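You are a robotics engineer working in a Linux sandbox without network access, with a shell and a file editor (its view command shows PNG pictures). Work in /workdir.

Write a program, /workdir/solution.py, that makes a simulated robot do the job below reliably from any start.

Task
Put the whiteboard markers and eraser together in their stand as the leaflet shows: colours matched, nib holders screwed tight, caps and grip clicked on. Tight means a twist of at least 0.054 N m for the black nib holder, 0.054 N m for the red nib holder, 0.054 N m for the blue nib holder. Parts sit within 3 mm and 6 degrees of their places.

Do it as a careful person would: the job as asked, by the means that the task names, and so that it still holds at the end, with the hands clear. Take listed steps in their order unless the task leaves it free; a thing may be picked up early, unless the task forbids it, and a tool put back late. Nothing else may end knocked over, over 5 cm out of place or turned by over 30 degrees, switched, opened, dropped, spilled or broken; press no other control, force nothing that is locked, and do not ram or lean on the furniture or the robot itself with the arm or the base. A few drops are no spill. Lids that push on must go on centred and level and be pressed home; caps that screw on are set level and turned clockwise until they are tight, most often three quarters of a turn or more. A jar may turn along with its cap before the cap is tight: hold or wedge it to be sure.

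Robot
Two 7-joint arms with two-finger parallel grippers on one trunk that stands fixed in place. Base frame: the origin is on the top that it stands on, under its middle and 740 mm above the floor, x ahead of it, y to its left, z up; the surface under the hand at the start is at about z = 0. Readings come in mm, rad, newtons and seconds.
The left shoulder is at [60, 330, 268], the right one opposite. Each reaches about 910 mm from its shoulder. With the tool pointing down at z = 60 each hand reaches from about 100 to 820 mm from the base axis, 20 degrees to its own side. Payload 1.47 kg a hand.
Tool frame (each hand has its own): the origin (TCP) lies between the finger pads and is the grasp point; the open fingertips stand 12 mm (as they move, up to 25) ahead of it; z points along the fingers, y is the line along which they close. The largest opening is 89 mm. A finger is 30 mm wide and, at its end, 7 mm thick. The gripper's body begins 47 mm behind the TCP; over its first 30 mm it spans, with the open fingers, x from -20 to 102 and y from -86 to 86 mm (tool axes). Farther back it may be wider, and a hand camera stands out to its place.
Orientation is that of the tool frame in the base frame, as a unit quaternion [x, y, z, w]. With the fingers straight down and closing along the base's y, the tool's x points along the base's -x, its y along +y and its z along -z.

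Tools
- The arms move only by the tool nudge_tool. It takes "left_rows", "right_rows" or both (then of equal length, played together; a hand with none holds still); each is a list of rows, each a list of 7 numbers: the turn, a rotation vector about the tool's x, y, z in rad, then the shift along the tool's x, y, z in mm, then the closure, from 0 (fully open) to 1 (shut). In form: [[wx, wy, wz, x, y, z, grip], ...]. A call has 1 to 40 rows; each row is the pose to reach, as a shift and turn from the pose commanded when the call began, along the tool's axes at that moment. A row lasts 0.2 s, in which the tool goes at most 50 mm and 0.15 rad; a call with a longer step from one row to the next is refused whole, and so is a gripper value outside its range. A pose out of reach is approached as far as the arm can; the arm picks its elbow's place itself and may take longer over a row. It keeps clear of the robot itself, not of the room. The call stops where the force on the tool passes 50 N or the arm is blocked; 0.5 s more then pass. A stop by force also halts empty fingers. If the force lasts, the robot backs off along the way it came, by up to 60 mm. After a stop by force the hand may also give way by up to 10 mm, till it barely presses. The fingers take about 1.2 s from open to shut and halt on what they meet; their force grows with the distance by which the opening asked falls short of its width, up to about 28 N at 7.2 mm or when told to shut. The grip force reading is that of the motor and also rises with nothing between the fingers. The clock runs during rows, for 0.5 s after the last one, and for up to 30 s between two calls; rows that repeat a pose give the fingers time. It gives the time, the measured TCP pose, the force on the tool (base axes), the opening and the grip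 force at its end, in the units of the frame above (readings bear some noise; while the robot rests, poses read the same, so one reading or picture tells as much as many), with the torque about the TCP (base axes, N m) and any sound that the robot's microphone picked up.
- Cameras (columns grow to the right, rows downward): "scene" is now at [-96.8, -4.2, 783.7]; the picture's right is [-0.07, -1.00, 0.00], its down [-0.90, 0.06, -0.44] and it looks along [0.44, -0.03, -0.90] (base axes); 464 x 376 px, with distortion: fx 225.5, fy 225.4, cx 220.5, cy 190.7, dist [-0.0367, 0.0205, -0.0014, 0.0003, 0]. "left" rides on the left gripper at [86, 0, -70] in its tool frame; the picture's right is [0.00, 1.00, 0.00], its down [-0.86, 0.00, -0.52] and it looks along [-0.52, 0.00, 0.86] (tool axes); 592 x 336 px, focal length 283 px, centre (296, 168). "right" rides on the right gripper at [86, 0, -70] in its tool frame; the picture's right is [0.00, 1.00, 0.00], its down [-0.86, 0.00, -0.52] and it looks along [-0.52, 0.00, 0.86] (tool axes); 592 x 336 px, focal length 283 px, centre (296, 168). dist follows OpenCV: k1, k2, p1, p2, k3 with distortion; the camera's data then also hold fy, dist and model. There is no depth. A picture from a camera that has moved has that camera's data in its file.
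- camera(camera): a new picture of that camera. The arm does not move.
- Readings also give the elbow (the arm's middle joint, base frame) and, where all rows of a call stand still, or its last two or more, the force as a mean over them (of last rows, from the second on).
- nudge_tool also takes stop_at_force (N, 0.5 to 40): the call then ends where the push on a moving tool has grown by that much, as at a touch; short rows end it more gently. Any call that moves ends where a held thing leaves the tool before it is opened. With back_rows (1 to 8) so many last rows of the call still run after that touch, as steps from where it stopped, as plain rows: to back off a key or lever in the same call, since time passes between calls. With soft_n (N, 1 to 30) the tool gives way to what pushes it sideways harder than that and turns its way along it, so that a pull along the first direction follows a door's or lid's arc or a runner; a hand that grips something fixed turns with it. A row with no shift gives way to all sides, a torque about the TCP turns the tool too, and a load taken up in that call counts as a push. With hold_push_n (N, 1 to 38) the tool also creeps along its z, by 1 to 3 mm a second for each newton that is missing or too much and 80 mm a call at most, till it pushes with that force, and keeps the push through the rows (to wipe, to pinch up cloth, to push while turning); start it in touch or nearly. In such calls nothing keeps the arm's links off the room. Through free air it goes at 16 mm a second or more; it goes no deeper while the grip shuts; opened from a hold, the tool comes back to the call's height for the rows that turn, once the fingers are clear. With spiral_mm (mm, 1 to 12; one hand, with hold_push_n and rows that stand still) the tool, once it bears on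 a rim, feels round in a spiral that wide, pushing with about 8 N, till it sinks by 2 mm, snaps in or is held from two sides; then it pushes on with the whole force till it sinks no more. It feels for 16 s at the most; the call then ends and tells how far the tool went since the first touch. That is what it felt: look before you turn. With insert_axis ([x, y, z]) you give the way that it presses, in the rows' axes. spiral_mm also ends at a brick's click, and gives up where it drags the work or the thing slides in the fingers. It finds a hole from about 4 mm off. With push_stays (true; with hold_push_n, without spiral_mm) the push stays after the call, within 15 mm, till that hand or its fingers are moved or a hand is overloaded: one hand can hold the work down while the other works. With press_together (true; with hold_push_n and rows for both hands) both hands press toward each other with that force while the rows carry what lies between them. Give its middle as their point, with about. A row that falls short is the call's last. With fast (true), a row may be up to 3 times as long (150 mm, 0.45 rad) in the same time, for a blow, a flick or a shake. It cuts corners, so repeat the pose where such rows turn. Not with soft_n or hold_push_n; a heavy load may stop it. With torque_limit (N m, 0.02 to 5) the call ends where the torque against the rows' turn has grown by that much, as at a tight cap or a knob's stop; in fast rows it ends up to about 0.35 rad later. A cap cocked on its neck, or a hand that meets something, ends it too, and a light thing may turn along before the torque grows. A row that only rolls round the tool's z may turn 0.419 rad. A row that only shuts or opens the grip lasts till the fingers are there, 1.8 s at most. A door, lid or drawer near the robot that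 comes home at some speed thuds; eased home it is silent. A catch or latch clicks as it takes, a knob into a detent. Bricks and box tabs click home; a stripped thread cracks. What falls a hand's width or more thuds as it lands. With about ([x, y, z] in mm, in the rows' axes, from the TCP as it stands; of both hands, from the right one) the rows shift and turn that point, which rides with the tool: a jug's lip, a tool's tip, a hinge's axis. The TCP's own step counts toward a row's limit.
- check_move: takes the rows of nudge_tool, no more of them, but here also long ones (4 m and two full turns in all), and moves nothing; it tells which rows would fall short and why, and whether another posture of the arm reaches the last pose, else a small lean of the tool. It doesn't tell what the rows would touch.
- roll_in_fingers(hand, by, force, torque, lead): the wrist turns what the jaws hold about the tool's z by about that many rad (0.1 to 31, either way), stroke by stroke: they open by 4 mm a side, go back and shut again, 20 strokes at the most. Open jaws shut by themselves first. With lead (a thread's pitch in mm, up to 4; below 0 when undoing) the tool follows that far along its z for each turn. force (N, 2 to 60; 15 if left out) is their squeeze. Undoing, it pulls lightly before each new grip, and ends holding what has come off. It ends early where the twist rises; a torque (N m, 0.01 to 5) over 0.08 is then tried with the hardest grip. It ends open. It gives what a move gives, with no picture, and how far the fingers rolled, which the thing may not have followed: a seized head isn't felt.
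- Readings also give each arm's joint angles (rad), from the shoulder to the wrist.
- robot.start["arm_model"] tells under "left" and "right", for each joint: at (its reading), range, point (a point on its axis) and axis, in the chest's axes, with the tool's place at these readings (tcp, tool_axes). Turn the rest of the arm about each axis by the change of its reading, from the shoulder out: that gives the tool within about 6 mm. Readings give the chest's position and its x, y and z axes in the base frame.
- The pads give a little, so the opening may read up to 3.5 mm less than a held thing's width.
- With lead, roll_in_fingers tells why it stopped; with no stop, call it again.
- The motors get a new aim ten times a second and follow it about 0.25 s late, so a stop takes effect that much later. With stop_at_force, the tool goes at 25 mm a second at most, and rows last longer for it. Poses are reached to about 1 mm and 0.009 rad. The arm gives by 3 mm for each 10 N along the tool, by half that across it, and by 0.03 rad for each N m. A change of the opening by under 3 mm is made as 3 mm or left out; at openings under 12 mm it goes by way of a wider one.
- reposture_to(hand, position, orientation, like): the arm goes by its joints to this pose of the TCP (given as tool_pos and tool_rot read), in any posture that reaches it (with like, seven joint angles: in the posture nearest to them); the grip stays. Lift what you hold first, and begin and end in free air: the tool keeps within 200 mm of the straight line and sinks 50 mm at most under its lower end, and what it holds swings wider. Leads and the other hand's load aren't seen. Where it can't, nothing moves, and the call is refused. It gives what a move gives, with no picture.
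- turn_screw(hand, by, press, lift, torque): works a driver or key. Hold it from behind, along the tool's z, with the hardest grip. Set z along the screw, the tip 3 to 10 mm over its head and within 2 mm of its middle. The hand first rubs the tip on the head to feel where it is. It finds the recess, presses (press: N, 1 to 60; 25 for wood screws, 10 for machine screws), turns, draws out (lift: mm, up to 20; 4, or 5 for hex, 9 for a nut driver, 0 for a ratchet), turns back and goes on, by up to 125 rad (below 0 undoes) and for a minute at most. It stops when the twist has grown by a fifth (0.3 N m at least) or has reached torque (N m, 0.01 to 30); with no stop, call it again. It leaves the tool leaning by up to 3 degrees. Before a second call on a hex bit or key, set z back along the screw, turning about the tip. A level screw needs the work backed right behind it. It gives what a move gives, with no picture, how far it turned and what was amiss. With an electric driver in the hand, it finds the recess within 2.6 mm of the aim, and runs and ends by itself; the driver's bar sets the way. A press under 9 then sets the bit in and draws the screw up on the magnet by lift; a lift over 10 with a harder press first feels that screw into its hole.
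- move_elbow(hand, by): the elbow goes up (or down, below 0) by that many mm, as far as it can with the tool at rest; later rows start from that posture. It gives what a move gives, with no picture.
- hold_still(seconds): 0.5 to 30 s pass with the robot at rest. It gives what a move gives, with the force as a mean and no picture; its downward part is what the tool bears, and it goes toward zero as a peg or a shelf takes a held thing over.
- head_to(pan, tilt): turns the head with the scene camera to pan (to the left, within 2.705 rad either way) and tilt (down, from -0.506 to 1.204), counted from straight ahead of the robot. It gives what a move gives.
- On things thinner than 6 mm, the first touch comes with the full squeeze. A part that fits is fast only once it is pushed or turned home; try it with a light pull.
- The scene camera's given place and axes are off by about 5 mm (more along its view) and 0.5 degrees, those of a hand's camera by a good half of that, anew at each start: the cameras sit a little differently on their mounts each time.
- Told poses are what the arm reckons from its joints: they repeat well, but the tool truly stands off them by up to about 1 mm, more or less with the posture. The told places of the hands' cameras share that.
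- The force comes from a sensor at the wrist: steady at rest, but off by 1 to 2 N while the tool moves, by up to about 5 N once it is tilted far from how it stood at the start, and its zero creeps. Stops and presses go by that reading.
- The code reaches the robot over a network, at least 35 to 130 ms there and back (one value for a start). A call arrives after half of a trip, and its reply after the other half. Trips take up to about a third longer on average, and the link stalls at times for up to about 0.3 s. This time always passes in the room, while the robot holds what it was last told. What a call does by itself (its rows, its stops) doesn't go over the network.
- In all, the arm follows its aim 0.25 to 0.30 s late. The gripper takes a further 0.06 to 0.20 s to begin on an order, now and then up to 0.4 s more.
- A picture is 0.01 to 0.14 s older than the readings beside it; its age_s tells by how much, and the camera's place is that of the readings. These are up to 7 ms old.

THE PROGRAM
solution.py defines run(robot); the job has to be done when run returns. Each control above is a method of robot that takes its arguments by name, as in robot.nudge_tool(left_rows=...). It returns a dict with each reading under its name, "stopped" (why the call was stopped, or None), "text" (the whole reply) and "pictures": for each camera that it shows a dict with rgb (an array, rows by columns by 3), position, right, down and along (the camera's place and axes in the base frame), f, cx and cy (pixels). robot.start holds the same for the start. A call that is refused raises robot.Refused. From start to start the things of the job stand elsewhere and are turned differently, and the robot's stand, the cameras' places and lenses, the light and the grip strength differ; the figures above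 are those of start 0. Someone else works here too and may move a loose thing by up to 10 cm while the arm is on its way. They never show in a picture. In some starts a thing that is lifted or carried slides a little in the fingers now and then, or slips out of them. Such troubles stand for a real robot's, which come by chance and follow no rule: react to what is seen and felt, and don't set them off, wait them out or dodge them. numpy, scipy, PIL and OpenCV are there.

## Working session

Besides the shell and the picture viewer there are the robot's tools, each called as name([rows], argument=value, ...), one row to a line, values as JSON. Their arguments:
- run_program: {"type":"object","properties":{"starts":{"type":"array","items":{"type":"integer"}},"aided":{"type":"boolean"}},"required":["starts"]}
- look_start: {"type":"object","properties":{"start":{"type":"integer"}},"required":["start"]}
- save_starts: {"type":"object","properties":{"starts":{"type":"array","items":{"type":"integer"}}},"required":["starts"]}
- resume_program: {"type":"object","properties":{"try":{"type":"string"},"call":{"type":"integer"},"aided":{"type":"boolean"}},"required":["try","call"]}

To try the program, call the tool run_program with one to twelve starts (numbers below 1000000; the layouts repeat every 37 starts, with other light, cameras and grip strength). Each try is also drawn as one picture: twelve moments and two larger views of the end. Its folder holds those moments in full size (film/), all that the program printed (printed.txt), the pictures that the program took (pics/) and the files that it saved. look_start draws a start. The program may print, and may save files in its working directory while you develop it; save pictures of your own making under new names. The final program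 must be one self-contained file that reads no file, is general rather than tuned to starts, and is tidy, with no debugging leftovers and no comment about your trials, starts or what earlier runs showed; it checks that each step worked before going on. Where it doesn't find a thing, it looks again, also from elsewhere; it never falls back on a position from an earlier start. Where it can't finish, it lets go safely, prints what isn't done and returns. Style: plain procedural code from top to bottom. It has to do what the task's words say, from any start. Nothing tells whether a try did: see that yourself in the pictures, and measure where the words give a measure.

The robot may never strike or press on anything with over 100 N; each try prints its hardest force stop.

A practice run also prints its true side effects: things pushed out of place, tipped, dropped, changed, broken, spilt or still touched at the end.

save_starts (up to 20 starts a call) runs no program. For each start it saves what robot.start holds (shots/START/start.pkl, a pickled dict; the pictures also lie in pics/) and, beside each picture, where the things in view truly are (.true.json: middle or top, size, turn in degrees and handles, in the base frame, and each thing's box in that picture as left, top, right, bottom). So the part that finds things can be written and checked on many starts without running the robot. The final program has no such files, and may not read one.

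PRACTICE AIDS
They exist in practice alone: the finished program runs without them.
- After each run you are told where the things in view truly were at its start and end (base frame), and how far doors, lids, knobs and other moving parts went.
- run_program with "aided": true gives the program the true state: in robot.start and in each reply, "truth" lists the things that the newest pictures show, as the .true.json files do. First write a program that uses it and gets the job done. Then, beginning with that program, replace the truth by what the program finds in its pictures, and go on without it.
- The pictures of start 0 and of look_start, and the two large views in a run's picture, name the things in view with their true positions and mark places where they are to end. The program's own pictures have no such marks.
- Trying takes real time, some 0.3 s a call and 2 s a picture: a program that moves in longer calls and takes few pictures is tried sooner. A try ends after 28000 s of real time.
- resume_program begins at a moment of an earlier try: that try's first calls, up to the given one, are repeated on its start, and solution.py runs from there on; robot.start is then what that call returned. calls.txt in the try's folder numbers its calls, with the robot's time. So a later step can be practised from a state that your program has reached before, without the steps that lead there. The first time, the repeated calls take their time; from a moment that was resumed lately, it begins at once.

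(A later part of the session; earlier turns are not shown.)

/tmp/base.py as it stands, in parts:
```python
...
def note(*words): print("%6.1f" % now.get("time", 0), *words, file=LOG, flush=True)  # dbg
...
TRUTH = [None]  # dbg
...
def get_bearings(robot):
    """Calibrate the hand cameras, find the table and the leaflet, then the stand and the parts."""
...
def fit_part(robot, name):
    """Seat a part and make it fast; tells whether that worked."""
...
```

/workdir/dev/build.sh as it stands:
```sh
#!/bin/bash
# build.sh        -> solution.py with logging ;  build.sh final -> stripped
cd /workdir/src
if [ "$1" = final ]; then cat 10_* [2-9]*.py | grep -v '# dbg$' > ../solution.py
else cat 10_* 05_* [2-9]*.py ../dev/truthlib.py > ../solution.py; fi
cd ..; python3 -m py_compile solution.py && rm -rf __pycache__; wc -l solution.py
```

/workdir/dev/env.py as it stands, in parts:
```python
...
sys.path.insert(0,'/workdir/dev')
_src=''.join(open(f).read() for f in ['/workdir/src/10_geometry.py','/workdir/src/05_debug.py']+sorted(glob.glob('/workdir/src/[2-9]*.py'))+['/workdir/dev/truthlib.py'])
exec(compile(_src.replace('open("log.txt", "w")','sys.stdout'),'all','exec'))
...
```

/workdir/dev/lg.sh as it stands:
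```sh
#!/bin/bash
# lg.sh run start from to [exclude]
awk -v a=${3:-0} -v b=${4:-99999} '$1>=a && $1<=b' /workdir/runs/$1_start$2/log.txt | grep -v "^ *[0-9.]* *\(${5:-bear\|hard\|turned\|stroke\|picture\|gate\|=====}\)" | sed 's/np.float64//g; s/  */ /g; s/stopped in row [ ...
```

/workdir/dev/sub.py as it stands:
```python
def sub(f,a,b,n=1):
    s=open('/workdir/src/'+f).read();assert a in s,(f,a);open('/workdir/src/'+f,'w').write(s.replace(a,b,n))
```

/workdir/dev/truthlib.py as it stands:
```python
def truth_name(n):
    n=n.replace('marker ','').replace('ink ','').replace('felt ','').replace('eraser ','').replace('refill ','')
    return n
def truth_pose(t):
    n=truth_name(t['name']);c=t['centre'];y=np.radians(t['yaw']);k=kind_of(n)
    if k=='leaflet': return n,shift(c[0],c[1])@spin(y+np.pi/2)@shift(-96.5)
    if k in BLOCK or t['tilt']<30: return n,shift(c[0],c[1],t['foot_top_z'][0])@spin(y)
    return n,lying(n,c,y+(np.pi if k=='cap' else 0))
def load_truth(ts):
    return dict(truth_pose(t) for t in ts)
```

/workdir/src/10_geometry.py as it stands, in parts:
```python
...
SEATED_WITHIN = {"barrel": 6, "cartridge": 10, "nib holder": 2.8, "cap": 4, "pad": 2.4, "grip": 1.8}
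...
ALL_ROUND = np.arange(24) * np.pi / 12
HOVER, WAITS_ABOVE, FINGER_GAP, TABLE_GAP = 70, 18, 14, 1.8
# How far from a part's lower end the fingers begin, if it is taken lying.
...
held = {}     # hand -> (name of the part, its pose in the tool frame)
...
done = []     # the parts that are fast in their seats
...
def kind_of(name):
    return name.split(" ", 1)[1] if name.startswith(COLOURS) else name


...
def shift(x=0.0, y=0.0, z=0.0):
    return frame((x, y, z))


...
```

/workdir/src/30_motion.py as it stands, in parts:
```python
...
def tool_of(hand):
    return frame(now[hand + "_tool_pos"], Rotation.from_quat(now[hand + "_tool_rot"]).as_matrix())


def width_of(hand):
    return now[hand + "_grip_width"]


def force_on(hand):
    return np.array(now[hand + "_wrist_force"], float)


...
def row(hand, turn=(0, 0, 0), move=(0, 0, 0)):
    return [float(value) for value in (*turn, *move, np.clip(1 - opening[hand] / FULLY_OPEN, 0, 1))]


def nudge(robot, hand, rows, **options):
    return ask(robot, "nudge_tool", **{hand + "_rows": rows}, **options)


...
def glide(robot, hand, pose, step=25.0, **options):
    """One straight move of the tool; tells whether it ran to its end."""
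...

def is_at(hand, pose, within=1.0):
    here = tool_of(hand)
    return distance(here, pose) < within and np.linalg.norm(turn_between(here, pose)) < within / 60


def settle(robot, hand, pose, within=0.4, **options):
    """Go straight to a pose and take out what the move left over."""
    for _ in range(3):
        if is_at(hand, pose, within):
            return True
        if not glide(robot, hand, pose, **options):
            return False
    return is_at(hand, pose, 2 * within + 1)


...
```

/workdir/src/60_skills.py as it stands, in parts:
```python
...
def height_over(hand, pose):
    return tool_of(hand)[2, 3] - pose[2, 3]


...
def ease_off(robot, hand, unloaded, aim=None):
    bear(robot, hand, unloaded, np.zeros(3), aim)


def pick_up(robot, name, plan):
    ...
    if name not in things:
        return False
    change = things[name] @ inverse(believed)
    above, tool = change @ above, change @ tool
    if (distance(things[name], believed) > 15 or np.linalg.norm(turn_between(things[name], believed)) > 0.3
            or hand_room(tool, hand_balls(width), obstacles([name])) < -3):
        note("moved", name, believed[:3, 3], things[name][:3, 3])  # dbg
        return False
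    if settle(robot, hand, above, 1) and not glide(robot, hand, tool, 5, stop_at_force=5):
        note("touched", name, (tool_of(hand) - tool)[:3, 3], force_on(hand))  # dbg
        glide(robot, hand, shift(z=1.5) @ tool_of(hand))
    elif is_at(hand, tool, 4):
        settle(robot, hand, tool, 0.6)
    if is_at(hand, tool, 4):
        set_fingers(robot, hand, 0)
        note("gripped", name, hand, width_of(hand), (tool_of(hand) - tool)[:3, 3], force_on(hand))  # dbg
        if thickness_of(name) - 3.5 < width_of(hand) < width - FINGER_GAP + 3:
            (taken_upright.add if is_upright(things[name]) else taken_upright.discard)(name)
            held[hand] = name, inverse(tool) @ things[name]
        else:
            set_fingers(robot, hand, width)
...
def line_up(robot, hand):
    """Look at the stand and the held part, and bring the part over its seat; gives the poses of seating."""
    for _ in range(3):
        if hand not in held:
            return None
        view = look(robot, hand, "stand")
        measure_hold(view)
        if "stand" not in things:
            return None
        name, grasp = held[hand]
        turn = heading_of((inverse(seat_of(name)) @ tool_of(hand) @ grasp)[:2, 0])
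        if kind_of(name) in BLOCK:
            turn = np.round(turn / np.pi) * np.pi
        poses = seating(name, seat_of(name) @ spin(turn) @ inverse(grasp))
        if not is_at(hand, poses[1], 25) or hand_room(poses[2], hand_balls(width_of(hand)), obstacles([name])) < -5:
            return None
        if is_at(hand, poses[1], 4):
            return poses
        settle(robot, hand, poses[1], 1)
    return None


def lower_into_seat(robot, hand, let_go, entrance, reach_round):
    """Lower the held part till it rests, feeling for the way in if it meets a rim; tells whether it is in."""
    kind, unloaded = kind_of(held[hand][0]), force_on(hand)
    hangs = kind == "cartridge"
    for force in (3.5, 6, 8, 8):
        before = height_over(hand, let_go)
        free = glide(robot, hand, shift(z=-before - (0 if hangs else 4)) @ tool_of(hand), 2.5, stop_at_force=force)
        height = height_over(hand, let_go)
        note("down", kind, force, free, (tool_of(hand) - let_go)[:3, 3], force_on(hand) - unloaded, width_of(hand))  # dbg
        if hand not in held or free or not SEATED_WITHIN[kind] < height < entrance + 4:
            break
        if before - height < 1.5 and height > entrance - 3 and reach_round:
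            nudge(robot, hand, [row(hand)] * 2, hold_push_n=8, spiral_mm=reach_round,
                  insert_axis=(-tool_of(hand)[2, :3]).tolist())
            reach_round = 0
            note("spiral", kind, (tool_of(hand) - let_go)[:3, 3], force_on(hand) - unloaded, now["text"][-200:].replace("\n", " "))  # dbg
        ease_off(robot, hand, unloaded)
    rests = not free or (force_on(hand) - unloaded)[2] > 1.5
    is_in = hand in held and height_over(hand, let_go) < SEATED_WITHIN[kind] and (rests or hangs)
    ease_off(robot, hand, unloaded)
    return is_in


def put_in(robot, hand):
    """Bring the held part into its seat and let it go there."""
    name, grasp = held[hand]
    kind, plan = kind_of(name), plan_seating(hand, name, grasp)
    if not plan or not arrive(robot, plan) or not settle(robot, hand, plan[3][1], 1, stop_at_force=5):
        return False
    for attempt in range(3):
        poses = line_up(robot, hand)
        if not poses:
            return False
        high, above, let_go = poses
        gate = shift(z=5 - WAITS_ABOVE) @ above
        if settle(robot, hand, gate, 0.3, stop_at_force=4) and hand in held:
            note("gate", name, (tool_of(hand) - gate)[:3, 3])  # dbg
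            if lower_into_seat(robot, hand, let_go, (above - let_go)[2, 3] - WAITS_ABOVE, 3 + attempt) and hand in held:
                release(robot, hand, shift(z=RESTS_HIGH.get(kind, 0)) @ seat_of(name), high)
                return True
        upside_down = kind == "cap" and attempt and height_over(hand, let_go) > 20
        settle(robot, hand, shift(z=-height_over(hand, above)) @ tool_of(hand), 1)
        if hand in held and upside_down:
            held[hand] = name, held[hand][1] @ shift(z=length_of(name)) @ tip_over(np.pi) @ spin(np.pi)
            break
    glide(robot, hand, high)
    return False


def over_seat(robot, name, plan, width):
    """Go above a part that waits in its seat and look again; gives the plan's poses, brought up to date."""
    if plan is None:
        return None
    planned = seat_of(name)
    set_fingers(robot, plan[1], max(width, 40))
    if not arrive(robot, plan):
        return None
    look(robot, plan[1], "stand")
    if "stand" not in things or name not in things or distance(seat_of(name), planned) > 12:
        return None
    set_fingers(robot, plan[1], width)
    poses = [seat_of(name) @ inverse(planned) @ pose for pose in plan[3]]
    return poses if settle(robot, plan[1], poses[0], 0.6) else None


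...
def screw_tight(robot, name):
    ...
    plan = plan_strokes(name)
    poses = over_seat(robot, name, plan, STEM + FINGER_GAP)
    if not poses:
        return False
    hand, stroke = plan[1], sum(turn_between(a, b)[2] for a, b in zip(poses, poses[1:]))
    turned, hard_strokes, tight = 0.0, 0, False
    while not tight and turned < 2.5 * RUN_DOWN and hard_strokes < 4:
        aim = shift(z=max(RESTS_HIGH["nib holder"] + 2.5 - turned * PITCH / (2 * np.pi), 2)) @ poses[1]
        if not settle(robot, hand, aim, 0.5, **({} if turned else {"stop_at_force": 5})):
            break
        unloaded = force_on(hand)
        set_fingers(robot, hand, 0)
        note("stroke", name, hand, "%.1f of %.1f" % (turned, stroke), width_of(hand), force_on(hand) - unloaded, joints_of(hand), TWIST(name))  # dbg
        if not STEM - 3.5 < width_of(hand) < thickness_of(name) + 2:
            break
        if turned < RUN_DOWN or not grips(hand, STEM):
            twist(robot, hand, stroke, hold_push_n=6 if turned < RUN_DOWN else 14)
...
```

```bash
cd /workdir; for r in 020 021 022; do echo "== $r"; grep -v "^ *[0-9.]* *hold" runs/${r}_start5/log.txt | sed 's/  */ /g; s/probe //; s/stopped in row [0-9]* //' | cut -c1-110 | head -44; done
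```

```text
== 020
 70.8 [0. 0.] [ 0.3 -0.6 -6.1] False [0. 0.5 0.4]
 75.9 [-1. -0.1] [-0.6 -0.4 -5.9] False [-0.1 -0.1 0.6]
 81.2 [-0.1 -0.2] [-0.7 -0.9 -6.1] False [0. 0.2 0.9]
 86.3 [-0.5 0.5] [ 0.3 0.3 -6.6] False [0.3 0.1 0.2]
 91.6 [ 1.1 -0.6] [ 0.9 0.4 -6.8] False [ 0.6 -0.1 0.1]
 97.0 [-0.5 -1.4] [-1.8 -0.6 -6.1] False [-0.2 0.1 0.9]
 102.2 [-0.6 0.8] [-1.6 1.5 -6. ] False [ 0. -0.2 1. ]
 107.3 [ 0.8 -0.6] [ 1.1 -0.9 -6.2] False [0.1 0.2 0.5]
 112.6 [1.2 1.2] [ 0.8 0.8 -7.1] False [0.5 0.1 0.7]
 117.9 [-1.9 0.1] [-1.7 0.3 -6.1] False [0.1 0.1 0.6]
 122.5 [ 0.2 -1.6] [ 0.5 -1.4 -6.2] False [ 0.2 -0.1 0.6]
 127.9 [0.6 2.3] [ 0.9 1.3 -7.6] False [ 0.2 -0.5 0. ]
 133.3 [2.5 0. ] [ 2.2 -0.5 -6. ] False [0.2 0.2 0.2]
 140.2 [-2.7 -1. ] [-1.6 -1.1 -6. ] False [-0.3 -0.2 0.3]
 145.3 [-1.3 1.3] [-1.5 0.4 -6.3] False [0.4 0. 0.5]
 150.8 [-1.1 -1.7] [-1. -1.2 -6.2] False [-0.1 0.2 0.6]
 156.3 [-1.5 1.4] [-1.1 1.2 -6.2] False [ 0. -0.4 0.7]
 161.4 [ 0.7 -1.6] [ 0.8 -1.6 -6.2] False [-0.7 -0.1 0.6]
 167.1 [1.1 2.2] [ 0.8 1. -12.6] True [ 0.4 -0.8 -0.4]
 172.4 [ 1.1 -0.9] [ 2.1 -1.2 -6.3] False [-0.6 0.3 0.9]
 178.0 [1.4 0.7] [ 1.7 1.1 -13.2] True [ 0.2 -0.4 0. ]
 183.4 [-1.3 -1.9] [-1.5 -2.1 -6.2] False [0. 0. 0.3]
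 188.7 [-1.3 1.5] [-1.2 1. -6. ] False [0.4 0.1 0.8]
 193.8 [ 1.5 -1.2] [ 1.7 -2. -5.9] False [ 0. -0.2 0.4]
 199.7 [0.9 2.5] [ 1.5 1.3 -14. ] True [-0.3 -0.4 0.4]
 205.0 [-3.1 -0.7] [-2.9 0.2 -6.2] False [ 0. -0.1 0.5]
 210.2 [ 0.6 -2.6] [ 0. -2.8 -6.3] False [-0.6 0.2 1. ]
 215.4 [0.2 2.4] [-1. 2.3 -6.4] False [0.3 0.1 0.5]
 220.6 [3.3 0.1] [ 2.1 -0.4 -6.8] False [ 0. -0.1 0.6]
 225.8 [-2.9 -0.8] [-2.7 -1.3 -6.4] False [ 0. -0.2 0.7]
 231.1 [-1.7 -0.2] [-2.4 0.8 -6.4] False [ 0.2 -0.1 0.8]
 236.4 [-0.6 -2.4] [-1. -2.6 -6.3] False [ 0. -0.3 0.6]
 240.1 [-0.9 2.4] [-1.1 2.2 -6.2] False [ 0.3 -0.1 0.2]
 245.2 [ 1.1 -2.5] [ 1. -2.6 -6.4] False [-0.1 0.2 0.7]
 250.5 [1.3 2.8] [ 1.2 1.8 -7.2] False [-0.3 -0.1 -0.2]
 255.8 [ 2.2 -0.4] [ 2.2 -0.6 -6.3] False [-0.4 -0.2 0.8]
 261.1 [2.3 0.5] [ 2.3 0.8 -7. ] False [ 0.2 0.6 -0.5]
== 021
 174.1 [ 0.1 -0.6] [ 0.3 -0.7 -4.4] False [ 0. -0.4 0.6]
 179.0 [-0.8 -0.5] [-0.8 -0.6 -4.1] False [-0.2 0.1 1. ]
 183.8 [ 0.1 -0.3] [ 0.3 -0.8 -4.2] False [ 0.1 -0.3 0.5]
 188.9 [-0.8 1.1] [-0.5 1. -4.4] False [-0.2 -0.6 0.8]
 194.0 [1.7 0.1] [ 0.6 -0.7 -4.4] False [ 0. -0.1 1. ]
 198.9 [-1.5 -1.3] [-0.7 -1.2 -4.1] False [-0.1 0.1 1.1]
 202.1 [-0.8 1. ] [-0.9 0.7 -4.4] False [ 0.2 -0.2 0.6]
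 207.6 [ 1. -0.1] [ 1.4 -0.6 -12.1] True [-0.2 0.2 0.8]
 213.4 [1.3 1. ] [ 0.2 0. -12.4] True [ 0.2 -0.2 0.1]
 218.7 [-0.6 0.5] [-1.1 0. -4.2] False [-0.3 0.4 1.2]
 223.7 [ 0.1 -1.2] [-0.1 -2.2 -4.3] False [-0.1 0.1 0.6]
 228.6 [0. 1.6] [ 0.1 1.2 -4.5] False [0.3 0.2 0.2]
 234.2 [1. 0.2] [ 2.3 -0.9 -13.2] True [-0.2 -0.1 -0.2]
 239.4 [-1.4 -0.8] [-2.3 -1. -4.3] False [-0.4 -0.6 1. ]
 244.3 [-2.1 1. ] [-2.2 0.9 -4.4] False [0. 0.1 0.4]
 249.4 [-1.4 -2.3] [-1.3 -2.4 -4.5] False [-0.3 -0.2 1. ]
 254.4 [-0.9 1.4] [-0.6 1.3 -4.4] False [-0.2 -0.3 0.8]
 259.4 [ 0.5 -2.4] [ 0.6 -2.6 -4.3] False [-0.1 0.1 0.7]
 264.4 [0.9 1.5] [ 0.9 1. -4.4] False [-0.3 0. 0.5]
 269.4 [ 0.8 -0.9] [ 0.5 -1.1 -4.1] False [ 0.5 -0.4 0.3]
 275.0 [1.8 0.3] [ 1.6 0.8 -12.8] True [0.3 0. 0. ]
 280.1 [-1.5 -2.1] [-1.7 -2.2 -4.3] False [0.2 0.1 0.7]
 285.0 [-1.5 0.9] [-1.4 1.1 -4.4] False [-0.2 -0.1 0.8]
 290.1 [ 2.5 -1.3] [ 1.3 -1.1 -4.3] False [0.1 0.5 2. ]
 295.7 [1.5 1. ] [ 2.6 1.9 -12.3] True [-0.1 0. -0.2]
 300.6 [-2.6 0.5] [-2.6 -0.2 -4.3] False [-0.1 -0.1 0.2]
 305.7 [ 0.5 -2.8] [ 0. -3.2 -4. ] False [-0.2 0.1 0.4]
 310.9 [0.2 1.9] [-0.2 1.4 -4.2] False [0. 0.1 0.8]
 316.5 [3. 0.4] [ 2.1 -0.5 -12.2] True [0.2 0.2 0.5]
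 321.6 [-2.5 -0.4] [-2.4 -1. -4.4] False [0. 0. 1.]
 326.4 [-2.3 1.5] [-2.3 0.9 -4.4] False [-0.2 -0.1 0.6]
 331.5 [-1.7 -2.4] [-1.2 -3.1 -4.4] False [-0.1 -0.1 0.8]
 336.2 [0.3 2.7] [-0.8 2.4 -4.2] False [0.1 0.2 0.5]
 341.3 [ 1.6 -2.4] [ 1.2 -3.1 -4.4] False [ 0.5 -0.4 0.7]
 347.1 [1.3 2.5] [ 0.7 2.6 -13.1] True [-0.1 -0.3 -0.3]
 352.3 [ 1.5 -1.3] [ 2.5 -1.6 -4.2] False [0.8 0.4 0.7]
 357.9 [2.7 1.2] [ 2.4 0.1 -12.3] True [-0.4 -0.1 0.1]
== 022
 774.0 [0.2 0. ] [ 0.3 0. -16.4] True [ 0.1 -0.3 -0.2]
 780.0 [-2.4 0. ] [ -0.9 -0.1 -15.6] True [ 0.1 0. -0.3]
 786.0 [ 0.8 -1.7] [ 0. -1.5 -15.8] True [-0.5 -0.2 0.7]
 792.0 [0.5 1.7] [ -1.1 1. -15.6] True [-0.1 -0.3 0.3]
 798.0 [2.1 0.3] [ 0.8 -0.4 -15.7] True [-0.2 -0.2 0.1]
 804.0 [-1.5 -1.5] [ -1.5 -1.1 -12.9] False [-0.1 0.3 0.7]
 810.2 [-1.7 0.7] [ -1.6 1.8 -13.1] False [-0.2 -0.3 0.2]
 816.2 [ 1.5 -1.2] [ 0.8 -1.7 -15.5] True [ 0.5 -0.2 -0.1]
 820.5 [1.4 1.4] [ 0.6 1.4 -16. ] True [-0.3 0.2 -0.1]
 826.5 [-3.1 -0.7] [ -2.2 0.1 -13. ] False [ 0. -0.1 0.7]
 831.9 [ 0. -2.6] [ 0.2 -2.5 -15.9] True [-0.3 0.3 0.4]
 837.9 [0.4 2.7] [ 0. 2.7 -15.5] True [0.1 0.1 0.1]
 844.1 [2.5 0.7] [ 2.4 -0.6 -16.2] True [-0.2 0. 0.1]
 850.2 [-2.5 -1.3] [ -2.6 -0.7 -13. ] False [ 0.1 -0.1 0.8]
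 856.3 [-2.9 2.2] [ -2.5 1.4 -13. ] False [0.4 0. 0.8]
 862.4 [-1. -3.3] [ -1.4 -2.6 -13. ] False [-0.5 -0.1 0.7]
 868.5 [-1.2 2.4] [ -0.7 3.1 -13.1] False [-0.3 -0.2 0.2]
 874.5 [ 0.9 -2.2] [ 1.2 -2.2 -16. ] True [0.1 0.2 0.2]
 880.7 [0.5 2.8] [ 1.3 2.5 -16.1] True [ 0.2 0.2 -0.1]
 886.9 [ 3.1 -1. ] [ 2.4 -1.9 -16.4] True [-0.2 -0.2 0.2]
 892.3 [2.8 1.4] [ 2.4 1.9 -16.9] True [0.1 0.3 0.4]
 898.7 [-2.6 -3.2] [ -2.5 -1.9 -13.1] False [0.3 0.1 0.8]
 904.7 [-3.2 2.7] [ -3. 2.6 -13.1] False [0.2 0.4 0.2]
 910.8 [ 3.5 -2.7] [ 1.8 -2.6 -15.6] True [-0.1 0. 0.3]
 917.0 [2.8 2.7] [ 2.8 2. -16. ] True [0.2 0.4 0.4]
 923.0 [-3.9 -0.5] [ -4.1 -0.1 -13. ] False [0. 0. 0.6]
 929.1 [ 0.9 -3.4] [ -0.3 -4.3 -13.4] False [ 0.4 -0.2 0.7]
 935.1 [0.4 4.2] [ 0.5 3.6 -15.4] True [-0.1 0.2 0.2]
 941.1 [ 4.1 -0.1] [ 4.5 0.1 -15.6] True [0.2 0. 0.2]
 947.1 [-3.4 -1.2] [ -4.2 -1.8 -13.3] False [ 0.1 -0.1 0.6]
 951.6 [-3.8 1.4] [ -4.1 1.4 -13. ] False [ 0.2 -0.1 1. ]
 957.7 [-2.3 -3.2] [ -0.7 -3.9 -13.3] False [0.2 0. 0.6]
 963.8 [-0.7 4. ] [ -2.1 4.1 -13.1] False [ 0.1 -0.3 1.2]
 969.8 [ 1.5 -3.6] [ 1.2 -3.7 -16. ] True [-0.3 0.3 -0.2]
 976.1 [1. 3.] [ 1.4 4. -13.2] False [ 0.3 -0.3 0.5]
 982.1 [ 4.6 -1.5] [ 3.1 -1.5 -16.3] True [ 0.2 -0.1 0.1]
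 988.1 [4.3 1. ] [ 3.7 0.5 -16.3] True [ 0.1 -0.2 0.1]
```

View /workdir/runs/022_start5/film.png

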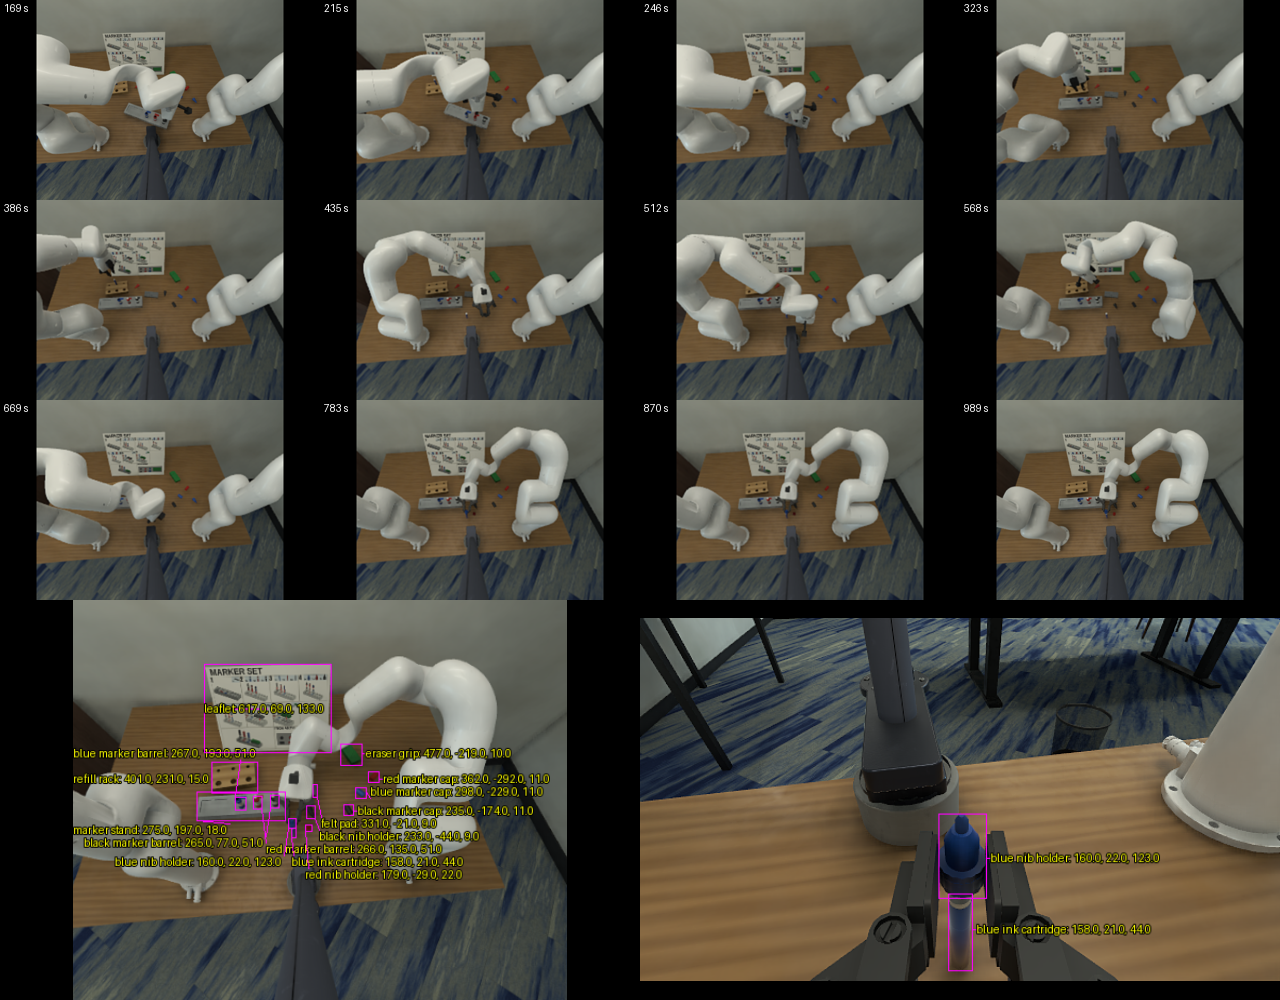

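```bash
cd /workdir
cat > solution.py <<'E'
import numpy as np
from scipy.spatial.transform import Rotation
def run(robot):
    np.set_printoptions(precision=1, suppress=True, linewidth=200)
    L=open("log.txt","w"); rng=np.random.default_rng(1)
    st=robot.start; p0=np.array(st["right_tool_pos"]); R=Rotation.from_quat(st["right_tool_rot"]); c=np.zeros(3)
    def go(tag,d,n=1,hold=0,**o):
        nonlocal c
        d=np.array(d,float)
        rows=[[0,0,0,*map(float,d*k/n),0.5] for k in list(range(1,n+1))+[n]*hold]
        r=robot.nudge_tool(right_rows=rows,**o); c=c+d
        e=R.inv().apply(np.array(r["right_tool_pos"])-p0)-c
        print(tag,d,e,(R.inv()*Rotation.from_quat(r["right_tool_rot"])).as_rotvec()*1000,file=L,flush=True)
    go("far",(0,0,120),5)
    for i in range(4): go("zero",(0,0,0))
    for i in range(8): go("lat",(0.4,0,0))
    for i in range(5): go("dn",(0,0,8),4,stop_at_force=3); go("up",(0,0,-8))
    for i in range(4): go("dnhold",(0,0,8),4,3); go("uphold",(0,0,-8),1,3)
    for i in range(6): go("big",(*rng.normal(0,25,2),0),3)
E
```

```text
(no output)
```

run_program(starts=[2], aided=true)

```text
start 2: the program ran to its end; ended at 43 s after 37 calls; force stops 0; side effects: none; picture: runs/023_start2/film.png
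truly, at the start (base frame, mm): marker stand middle [262.0, 80.0, 18.0], turned -87.0 degrees; black marker barrel middle [245.0, 366.0, 48.0], turned -106.0 degrees; black ink cartridge middle [283.0, 297.0, 49.0], turned -106.0 degrees; red marker barrel middle [229.0, 313.0, 48.0], turned -106.0 degrees; red ink cartridge middle [314.0, 402.0, 49.0], turned -106.0 degrees; blue marker barrel middle [261.0, 418.0, 48.0], turned -106.0 degrees; blue ink cartridge middle [299.0, 350.0, 49.0], turned -106.0 degrees; felt pad middle [411.0, 86.0, 9.0], turned -159.0 degrees; black nib holder middle [204.0, -290.0, 9.0], turned -76.0 degrees; black marker cap middle [195.0, -205.0, 11.0], turned -133.0 degrees; red nib holder middle [261.0, -195.0, 9.0], turned 86.0 degrees; red marker cap middle [273.0, -307.0, 11.0], turned -6.0 degrees; blue nib holder middle [343.0, -353.0, 9.0], turned -92.0 degrees; eraser grip middle [413.0, -55.0, 10.0], turned 1.0 degrees; leaflet middle [604.0, -14.0, 133.0], turned -86.0 degrees; refill rack middle [272.0, 358.0, 15.0], turned -106.0 degrees
truly, at the end (base frame, mm): marker stand middle [262.0, 80.0, 18.0], turned -87.0 degrees; black marker barrel middle [245.0, 366.0, 48.0], turned -106.0 degrees; black ink cartridge middle [283.0, 297.0, 49.0], turned -106.0 degrees; red marker barrel middle [229.0, 313.0, 48.0], turned -106.0 degrees; red ink cartridge middle [314.0, 402.0, 49.0], turned -106.0 degrees; blue marker barrel middle [261.0, 418.0, 48.0], turned -106.0 degrees; blue ink cartridge middle [299.0, 350.0, 49.0], turned -106.0 degrees; felt pad middle [411.0, 86.0, 9.0], turned -159.0 degrees; black nib holder middle [204.0, -290.0, 9.0], turned -76.0 degrees; black marker cap middle [195.0, -205.0, 11.0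], turned -133.0 degrees; red nib holder middle [261.0, -195.0, 9.0], turned 86.0 degrees; red marker cap middle [273.0, -307.0, 11.0], turned -6.0 degrees; blue nib holder middle [343.0, -353.0, 9.0], turned -92.0 degrees; eraser grip middle [413.0, -55.0, 10.0], turned 1.0 degrees; leaflet middle [604.0, -14.0, 133.0], turned -86.0 degrees; refill rack middle [272.0, 358.0, 15.0], turned -106.0 degrees
```

```bash
cd /workdir; cat runs/023_start2/log.txt | sed 's/  */ /g'; dev/build.sh
```

```text
far [ 0. 0. 120.] [-0.2 -0.5 -0.1] [0. 0. 0.]
zero [0. 0. 0.] [-0.1 -0.5 -0.4] [-2. -2. 0.]
zero [0. 0. 0.] [-0.1 -0.4 -0.4] [-2. -2. 0.]
zero [0. 0. 0.] [-0.1 -0.4 -0.4] [-2. -2. 0.]
zero [0. 0. 0.] [-0.1 -0.4 -0.4] [-2. -2. 0.]
lat [0.4 0. 0. ] [-0.5 -0.4 -0.4] [-2. -2. 0.]
lat [0.4 0. 0. ] [ 0. -0.7 -0.6] [-2. -2. 0.]
lat [0.4 0. 0. ] [-0.4 -0.7 -0.6] [-2. -2. 0.]
lat [0.4 0. 0. ] [ 0.2 -0.6 -0.4] [-2. -2. 0.]
lat [0.4 0. 0. ] [-0.3 -0.6 -0.5] [-2. -2. 0.]
lat [0.4 0. 0. ] [-0.7 -0.6 -0.5] [-2. -2. 0.]
lat [0.4 0. 0. ] [ 0.2 -0.8 -0.2] [-2. -2. 0.]
lat [0.4 0. 0. ] [-0.3 -0.8 -0.3] [-2. -2. 0.]
dn [0. 0. 8.] [-0.2 -0.2 -0.3] [-2. -2. 0.]
up [ 0. 0. -8.] [ 0.1 -0.4 -0.3] [-2. -2. 0.]
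dn [0. 0. 8.] [ 0.1 -0.2 -0.4] [-2. -2. 0.]
up [ 0. 0. -8.] [ 0.3 -0.6 -0.3] [-2. -2. 0.]
dn [0. 0. 8.] [ 0.1 -0.1 0.3] [-2. -2. 0.]
up [ 0. 0. -8.] [ 0.4 -0.3 -0.1] [-2. -2. 0.]
dn [0. 0. 8.] [ 0.2 -0.3 0.1] [-2. -2. 0.]
up [ 0. 0. -8.] [ 0.4 -0.4 -0.7] [-2. -2. 0.]
dn [0. 0. 8.] [ 0.2 -0.4 0.2] [-2. -2. 0.]
up [ 0. 0. -8.] [ 0.4 -0.3 -0.2] [-2. -2. 0.]
dnhold [0. 0. 8.] [ 0. -0.1 -0.2] [-2. -2. 0.]
uphold [ 0. 0. -8.] [ 0.3 -0.2 -0.4] [-2. -2. 0.]
dnhold [0. 0. 8.] [ 0.1 -0.2 -0.1] [-2. -2. 0.]
uphold [ 0. 0. -8.] [ 0.2 -0.2 0. ] [-2. -2. 0.]
dnhold [0. 0. 8.] [ 0.3 0. -0.1] [-2. -2. 0.]
uphold [ 0. 0. -8.] [-0.2 -0.4 0.2] [-2. -2. 0.]
dnhold [0. 0. 8.] [ 0.1 -0.3 0.2] [-2. -2. 0.]
uphold [ 0. 0. -8.] [ 0.3 -0.5 -0.3] [-2. -2. 0.]
big [ 8.6 20.5 0. ] [ 0.6 -0. 0.1] [ 0. -2. 0.]
big [ 8.3 -32.6 0. ] [ 0.3 -0.3 0.8] [-2. -2. 0.]
big [22.6 11.2 0. ] [ 0.1 -0.2 0.4] [-2. -2. 0.]
big [-13.4 14.5 0. ] [ 0.3 -0. 0.3] [ 0. -2. 0.]
big [9.1 7.4 0. ] [ 0.4 -0.2 -0.2] [-2. -2. 0.]
big [ 0.7 13.7 0. ] [ 0.2 0.2 -0.2] [-2. -2. 0.]
1579 solution.py
```

```bash
cd /workdir; python3 - <<'E'
exec(open('/workdir/dev/sub.py').read())
s=open('src/60_skills.py').read()
a=s.index('def lower_into_seat'); b=s.index('def put_in')
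s=s[:a]+'''def lower_into_seat(robot, hand, let_go, entrance):
    """Lower the held part till it rests; where it meets a rim, tap round for the way in. Tells whether it is in."""
    kind, unloaded = kind_of(held[hand][0]), force_on(hand)
    hangs, taps, level = kind == "cartridge", 0, np.inf
    for _ in range(6):
        lowest = shift(z=-height_over(hand, let_go) - (0 if hangs else 4)) @ tool_of(hand)
        free = glide(robot, hand, lowest, 2.5, stop_at_force=3.5)
        height = height_over(hand, let_go)
        note("down", kind, free, (tool_of(hand) - let_go)[:3, 3], force_on(hand) - unloaded, width_of(hand))  # dbg
        if hand not in held or free or not SEATED_WITHIN[kind] < height < entrance + 5:
            break
        spots = TAPS * (1 if height > entrance - 4 else 0.5)
        step(robot, hand, [(0, 0, -2), (0, 0, -3.5)])
        for last, spot in zip(spots, spots[1:]):
            note("   tap", last, (tool_of(hand) - let_go)[:3, 3], force_on(hand) - unloaded)  # dbg
            if hand not in held or height_over(hand, let_go) < height - 1.6:
                break
            step(robot, hand, [(0, 0, 5.5), (*(spot - last), 5.5), (*(spot - last), 5.5), (*(spot - last), 2), (*(spot - last), 0)])
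        else:
            break
        ease_off(robot, hand, unloaded)
    rests = not free or (force_on(hand) - unloaded)[2] > 1.5
    is_in = hand in held and height_over(hand, let_go) < SEATED_WITHIN[kind] and (rests or hangs)
    ease_off(robot, hand, unloaded)
    return is_in


'''+s[b:]
open('src/60_skills.py','w').write(s)
sub('60_skills.py','hangs, taps, level = kind == "cartridge", 0, np.inf','hangs = kind == "cartridge"')
sub('60_skills.py',' - WAITS_ABOVE, 3 + attempt) and',' - WAITS_ABOVE) and')
sub('60_skills.py','settle(robot, hand, gate, 0.3, stop_at_force=4)','settle(robot, hand, gate, stop_at_force=4)')
sub('60_skills.py','settle(robot, hand, aim, 0.5, **','settle(robot, hand, aim, **')
sub('60_skills.py','settle(robot, plan[1], poses[0], 0.6)','settle(robot, plan[1], poses[0])')
sub('60_skills.py','settle(robot, hand, tool, 0.6)','settle(robot, hand, tool)')
sub('60_skills.py','settle(robot, hand, above, 1)','settle(robot, hand, above)')
sub('60_skills.py','settle(robot, hand, poses[1], 1)','settle(robot, hand, poses[1])')
sub('60_skills.py','settle(robot, hand, plan[3][1], 1, stop','settle(robot, hand, plan[3][1], stop')
sub('60_skills.py','@ tool_of(hand), 1)','@ tool_of(hand))')
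sub('30_motion.py','def settle(robot, hand, pose, within=0.4,','def settle(robot, hand, pose, within=1.0,')
sub('30_motion.py','def is_at(hand','''def step(robot, hand, moves):
    """Shift the tool through points that are given in base axes, from where it was last told to be."""
    nudge(robot, hand, [row(hand, move=move) for move in np.array(moves, float) @ tool_of(hand)[:3, :3]])


def is_at(hand''')
sub('10_geometry.py','HOVER, WAITS','''# Spots at which a part is tried on a rim, from the middle outward.
TAPS = np.array([(0.72 * k ** 0.5 * np.cos(2.4 * k), 0.72 * k ** 0.5 * np.sin(2.4 * k)) for k in range(24)])
HOVER, WAITS''')
E
cat > dev/exp_nib.py <<'E'

_lower = lower_into_seat
def lower_into_seat(robot, hand, let_go, entrance):
    if kind_of(held[hand][0]) != "nib holder": return _lower(robot, hand, let_go, entrance)
    last = np.zeros(2); u = force_on(hand)
    pts = [(r * np.cos(a), r * np.sin(a)) for r in (3.6, 2.7, 1.8, 0.9) for a in np.arange(8) * np.pi / 4] + [(0, 0)]
    for p in np.array(pts):
        step(robot, hand, [(*(p - last), 0)] * 2); last = p
        top = tool_of(hand)
        free = glide(robot, hand, shift(z=-17) @ top, 2, stop_at_force=3)
        a = (tool_of(hand) - let_go)[:3, 3]
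        step(robot, hand, [(0, 0, -2), (0, 0, -3.5)])
        note("probe", p, a, free, (tool_of(hand) - let_go)[2, 3].round(1), force_on(hand) - u, [(t["centre"], t["tilt"]) for t in TRUTH[0] if t["name"] in ("black nib holder", "black marker barrel")])
        step(robot, hand, [(0, 0, 3.5), (0, 0, 8), (0, 0, 3.5 - height_over(hand, top))])
    raise SystemExit
def run(robot):
    get_bearings(robot)
    try:
        for name in ("black barrel", "black cartridge", "black nib holder"):
            fit_part(robot, name); done.append(name)
    except SystemExit: pass
E
dev/build.sh; cat dev/exp_nib.py >> solution.py
```

```text
1590 solution.py
```

run_program(starts=[5], aided=true)

```text
start 5: the program ran to its end; ended at 287 s after 198 calls; force stops 0; side effects: refill black nib is still touched; picture: runs/024_start5/film.png
truly, at the start (base frame, mm): marker stand middle [166.0, 21.0, 18.0], turned 64.0 degrees; black marker barrel middle [374.0, 229.0, 48.0], turned -86.0 degrees; black ink cartridge middle [434.0, 178.0, 49.0], turned -86.0 degrees; red marker barrel middle [378.0, 174.0, 48.0], turned -86.0 degrees; red ink cartridge middle [426.0, 288.0, 49.0], turned -86.0 degrees; blue marker barrel middle [370.0, 284.0, 48.0], turned -86.0 degrees; blue ink cartridge middle [430.0, 233.0, 49.0], turned -86.0 degrees; felt pad middle [331.0, -21.0, 9.0], turned 79.0 degrees; black nib holder middle [328.0, -121.0, 9.0], turned -152.0 degrees; black marker cap middle [235.0, -174.0, 11.0], turned -160.0 degrees; red nib holder middle [410.0, 85.0, 9.0], turned 120.0 degrees; red marker cap middle [362.0, -292.0, 11.0], turned 135.0 degrees; blue nib holder middle [254.0, -328.0, 9.0], turned -148.0 degrees; blue marker cap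 middle [298.0, -229.0, 11.0], turned 43.0 degrees; eraser grip middle [477.0, -219.0, 10.0], turned 22.0 degrees; refill rack middle [402.0, 231.0, 15.0], turned -86.0 degrees
truly, at the end (base frame, mm): marker stand middle [167.0, 21.0, 18.0], turned 65.0 degrees; black marker barrel middle [108.0, -83.0, 106.0], turned -147.0 degrees; black ink cartridge middle [108.0, -83.0, 111.0], turned -145.0 degrees; red marker barrel middle [378.0, 174.0, 48.0], turned -86.0 degrees; red ink cartridge middle [426.0, 288.0, 49.0], turned -86.0 degrees; blue marker barrel middle [370.0, 284.0, 48.0], turned -86.0 degrees; blue ink cartridge middle [430.0, 233.0, 49.0], turned -86.0 degrees; felt pad middle [331.0, -21.0, 9.0], turned 79.0 degrees; black nib holder middle [107.0, -84.0, 169.0], turned 7.0 degrees; black marker cap middle [235.0, -174.0, 11.0], turned -160.0 degrees; red nib holder middle [410.0, 85.0, 9.0], turned 120.0 degrees; red marker cap middle [362.0, -292.0, 11.0], turned 135.0 degrees; blue nib holder middle [254.0, -328.0, 9.0], turned -148.0 degrees; blue marker cap middle [298.0, -229.0, 11.0], turned 43.0 degrees; eraser grip middle [477.0, -219.0, 10.0], turned 22.0 degrees; refill rack middle [402.0, 231.0, 15.0], turned -86.0 degrees
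```

```bash
cd /workdir; W=170 dev/lg.sh 024 5 30 9999 "bear\|picture\|find\|hold " | sed 's/\.0,/,/g; s/\.0\]/]/g'
```

```text
 32.9 gripped black barrel left 20.7 [ 0.1 -0.5 -0.1] [-0.1 -0.1 0.8]
 43.4 gate black barrel [-0.01 -0.15 0.1 ]
 45.2 down barrel False [ 0.29 -0.25 23.5 ] [ 0. 0. -0.3] 20.7
 46.2 tap [0. 0.] [ 0.29 -0.55 20.1 ] [ 0.2 -0.2 -0.3]
 49.0 down barrel False [ 0.59 -0.35 -0.1 ] [-0.1 0.2 0.7] 20.7
 52.3 plan black cartridge left (0, (0.07), (0.25))
 64.6 gripped black cartridge left 12.0 [ 0.3 -0.6 -0.14] [-0.2 -0.4 0.4]
 76.2 gate black cartridge [ 0.49 0.05 -0.34]
 82.8 down cartridge True [-0.21 -0.05 -0.54] [0.3 0.4 0.5] 12.0
 86.9 plan black nib holder left (0.2, (0.4), (0.78))
 95.7 gripped black nib holder left 20.7 [ 0.19 -0.56 -0.51] [ 0.4 -1.1 0.2]
 106.1 gate black nib holder [ 0.26 -0.57 -0.37]
 109.4 probe [3.6 0. ] [ 3.26 -0.77 10.33] False 9.7 [-0.6 -0.2 8.2] [([106, -83, 51], 0), ([111, -83, 122], 2)]
 114.0 probe [2.55 2.55] [ 2.36 2.43 10.43] False 9.5 [-0.4 0.3 8.5] [([106, -83, 51], 0), ([110, -81, 122], 2)]
 119.4 probe [0. 3.6] [-0.44 2.93 4.53] False 4.0 [-0.9 -0.4 9.1] [([107, -83, 51], 0), ([108, -80, 116], 2)]
 124.9 probe [-2.55 2.55] [-2.74 2.23 4.53] False 3.9 [-0.5 0.3 8.8] [([106, -84, 51], 1), ([105, -81, 116], 2)]
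 130.5 probe [-3.6 0. ] [-4.24 -0.57 2.63] False 2.2 [0.7 1. 9.3] [([106, -83, 51], 1), ([104, -83, 114], 1)]
 136.1 probe [-2.55 -2.55] [-2.64 -2.77 2.63] False 2.3 [-0.7 3.5 10.3] [([106, -84, 51], 2), ([105, -86, 114], 1)]
 141.8 probe [-0. -3.6] [-1.44 -3.77 2.83] False 2.3 [-2.8 5. 8.4] [([108, -85, 51], 1), ([107, -86, 115], 1)]
 147.6 probe [ 2.55 -2.55] [ 0.96 -3.37 2.73] False 2.2 [-2.4 1.6 8.3] [([110, -85, 51], 1), ([110, -86, 114], 1)]
 153.4 probe [2.7 0. ] [ 1.66 -1.47 2.63] False 2.3 [-0.8 -0.9 8.2] [([110, -85, 51], 0), ([111, -85, 114], 0)]
 159.4 probe [1.91 1.91] [ 1.26 -0.27 2.53] False 2.2 [-1.7 -4.3 6.5] [([110, -84, 51], 1), ([110, -83, 115], 1)]
 165.0 probe [0. 2.7] [0.36 0.33 6.53] False 4.3 [-0.5 -4.9 1.5] [([109, -83, 53], 2), ([109, -82, 116], 1)]
 171.1 probe [-1.91 1.91] [-0.04 0.13 2.93] False 2.5 [ 3.1 -1.7 8.6] [([109, -83, 51], 1), ([109, -83, 114], 1)]
 176.9 probe [-2.7 0. ] [-2.24 -0.77 2.83] True 2.4 [ 3.6 1.6 12.1] [([107, -84, 51], 1), ([107, -84, 114], 0)]
 182.9 probe [-1.91 -1.91] [-2.04 -2.17 2.93] False 2.5 [2.1 3.8 9.7] [([107, -84, 51], 1), ([106, -85, 114], 1)]
 189.0 probe [-0. -2.7] [-1.04 -2.77 2.73] False 2.3 [ 0.5 5.3 10.8] [([108, -84, 51], 1), ([108, -86, 114], 1)]
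 194.8 probe [ 1.91 -1.91] [ 0.06 -1.77 2.53] True 2.0 [-2.1 3.3 12. ] [([109, -84, 51], 1), ([108, -85, 114], 1)]
 200.6 probe [1.8 0. ] [ 0.46 -0.77 2.33] True 2.1 [-1.6 0.2 9.6] [([109, -83, 51], 0), ([109, -84, 114], 0)]
 206.3 probe [1.27 1.27] [-0.34 -0.07 4.03] True 2.3 [-1. -2.1 7.2] [([109, -83, 51], 0), ([108, -83, 114], 0)]
 212.1 probe [0. 1.8] [-1.24 0.43 7.43] False 4.1 [-0.2 -2. 0.6] [([108, -83, 53], 1), ([107, -82, 116], 1)]
 217.9 probe [-1.27 1.27] [-1.94 -0.27 6.93] True 3.1 [ 1.7 -2.2 0.9] [([108, -83, 52], 1), ([107, -83, 115], 1)]
 222.5 probe [-1.8 0. ] [-2.44 -1.37 26.63] False 26.3 [1.2 0.2 9.7] [([107, -84, 75], 1), ([107, -84, 139], 1)]
 226.9 probe [-1.27 -1.27] [-2.14 -1.97 26.53] False 26.3 [0.8 1.8 9.3] [([107, -84, 75], 1), ([107, -85, 139], 1)]
 231.4 probe [-0. -1.8] [-1.34 -2.57 26.73] False 26.5 [0.6 2.1 9.6] [([108, -85, 75], 1), ([107, -85, 139], 1)]
 235.9 probe [ 1.27 -1.27] [-0.84 -2.37 26.33] False 26.1 [-1.4 2. 10.2] [([109, -84, 75], 1), ([108, -85, 138], 1)]
 240.6 probe [0.9 0. ] [-1.14 -1.57 25.93] False 22.6 [-1. 0. -0.3] [([109, -84, 71], 1), ([108, -84, 135], 1)]
 245.5 probe [0.64 0.64] [-1.14 -0.87 26.33] False 22.8 [-0.8 -0.9 0.1] [([108, -83, 71], 1), ([108, -83, 135], 1)]
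 250.7 probe [0. 0.9] [-1.24 -0.87 26.03] False 23.2 [-0.7 -1.2 0.4] [([108, -83, 72], 1), ([107, -83, 135], 1)]
 256.5 probe [-0.64 0.64] [-1.34 -1.17 19.63] True 16.3 [-0.5 0.1 -0.2] [([108, -83, 65], 1), ([107, -84, 128], 1)]
 262.3 probe [-0.9 0. ] [-2.24 -1.77 23.83] True 20.4 [-0.6 -0.2 0.1] [([107, -84, 69], 1), ([106, -84, 132], 1)]
 268.0 probe [-0.64 -0.64] [-2.14 -1.97 27.53] True 23.4 [-0.4 -0.4 0. ] [([108, -84, 72], 1), ([107, -84, 136], 1)]
 273.8 probe [-0. -0.9] [-0.94 -2.77 30.43] True 27.1 [-0.6 -0.1 -0.2] [([108, -84, 76], 1), ([108, -85, 139], 1)]
 279.6 probe [ 0.64 -0.64] [-0.34 -2.27 33.93] True 30.8 [-0.1 0. 0.1] [([109, -85, 79], 1), ([108, -85, 143], 1)]
 285.4 probe [0. 0.] [-0.84 -1.57 37.83] True 34.7 [-0.1 0. -0.3] [([109, -84, 83], 1), ([108, -84, 147], 1)]
```

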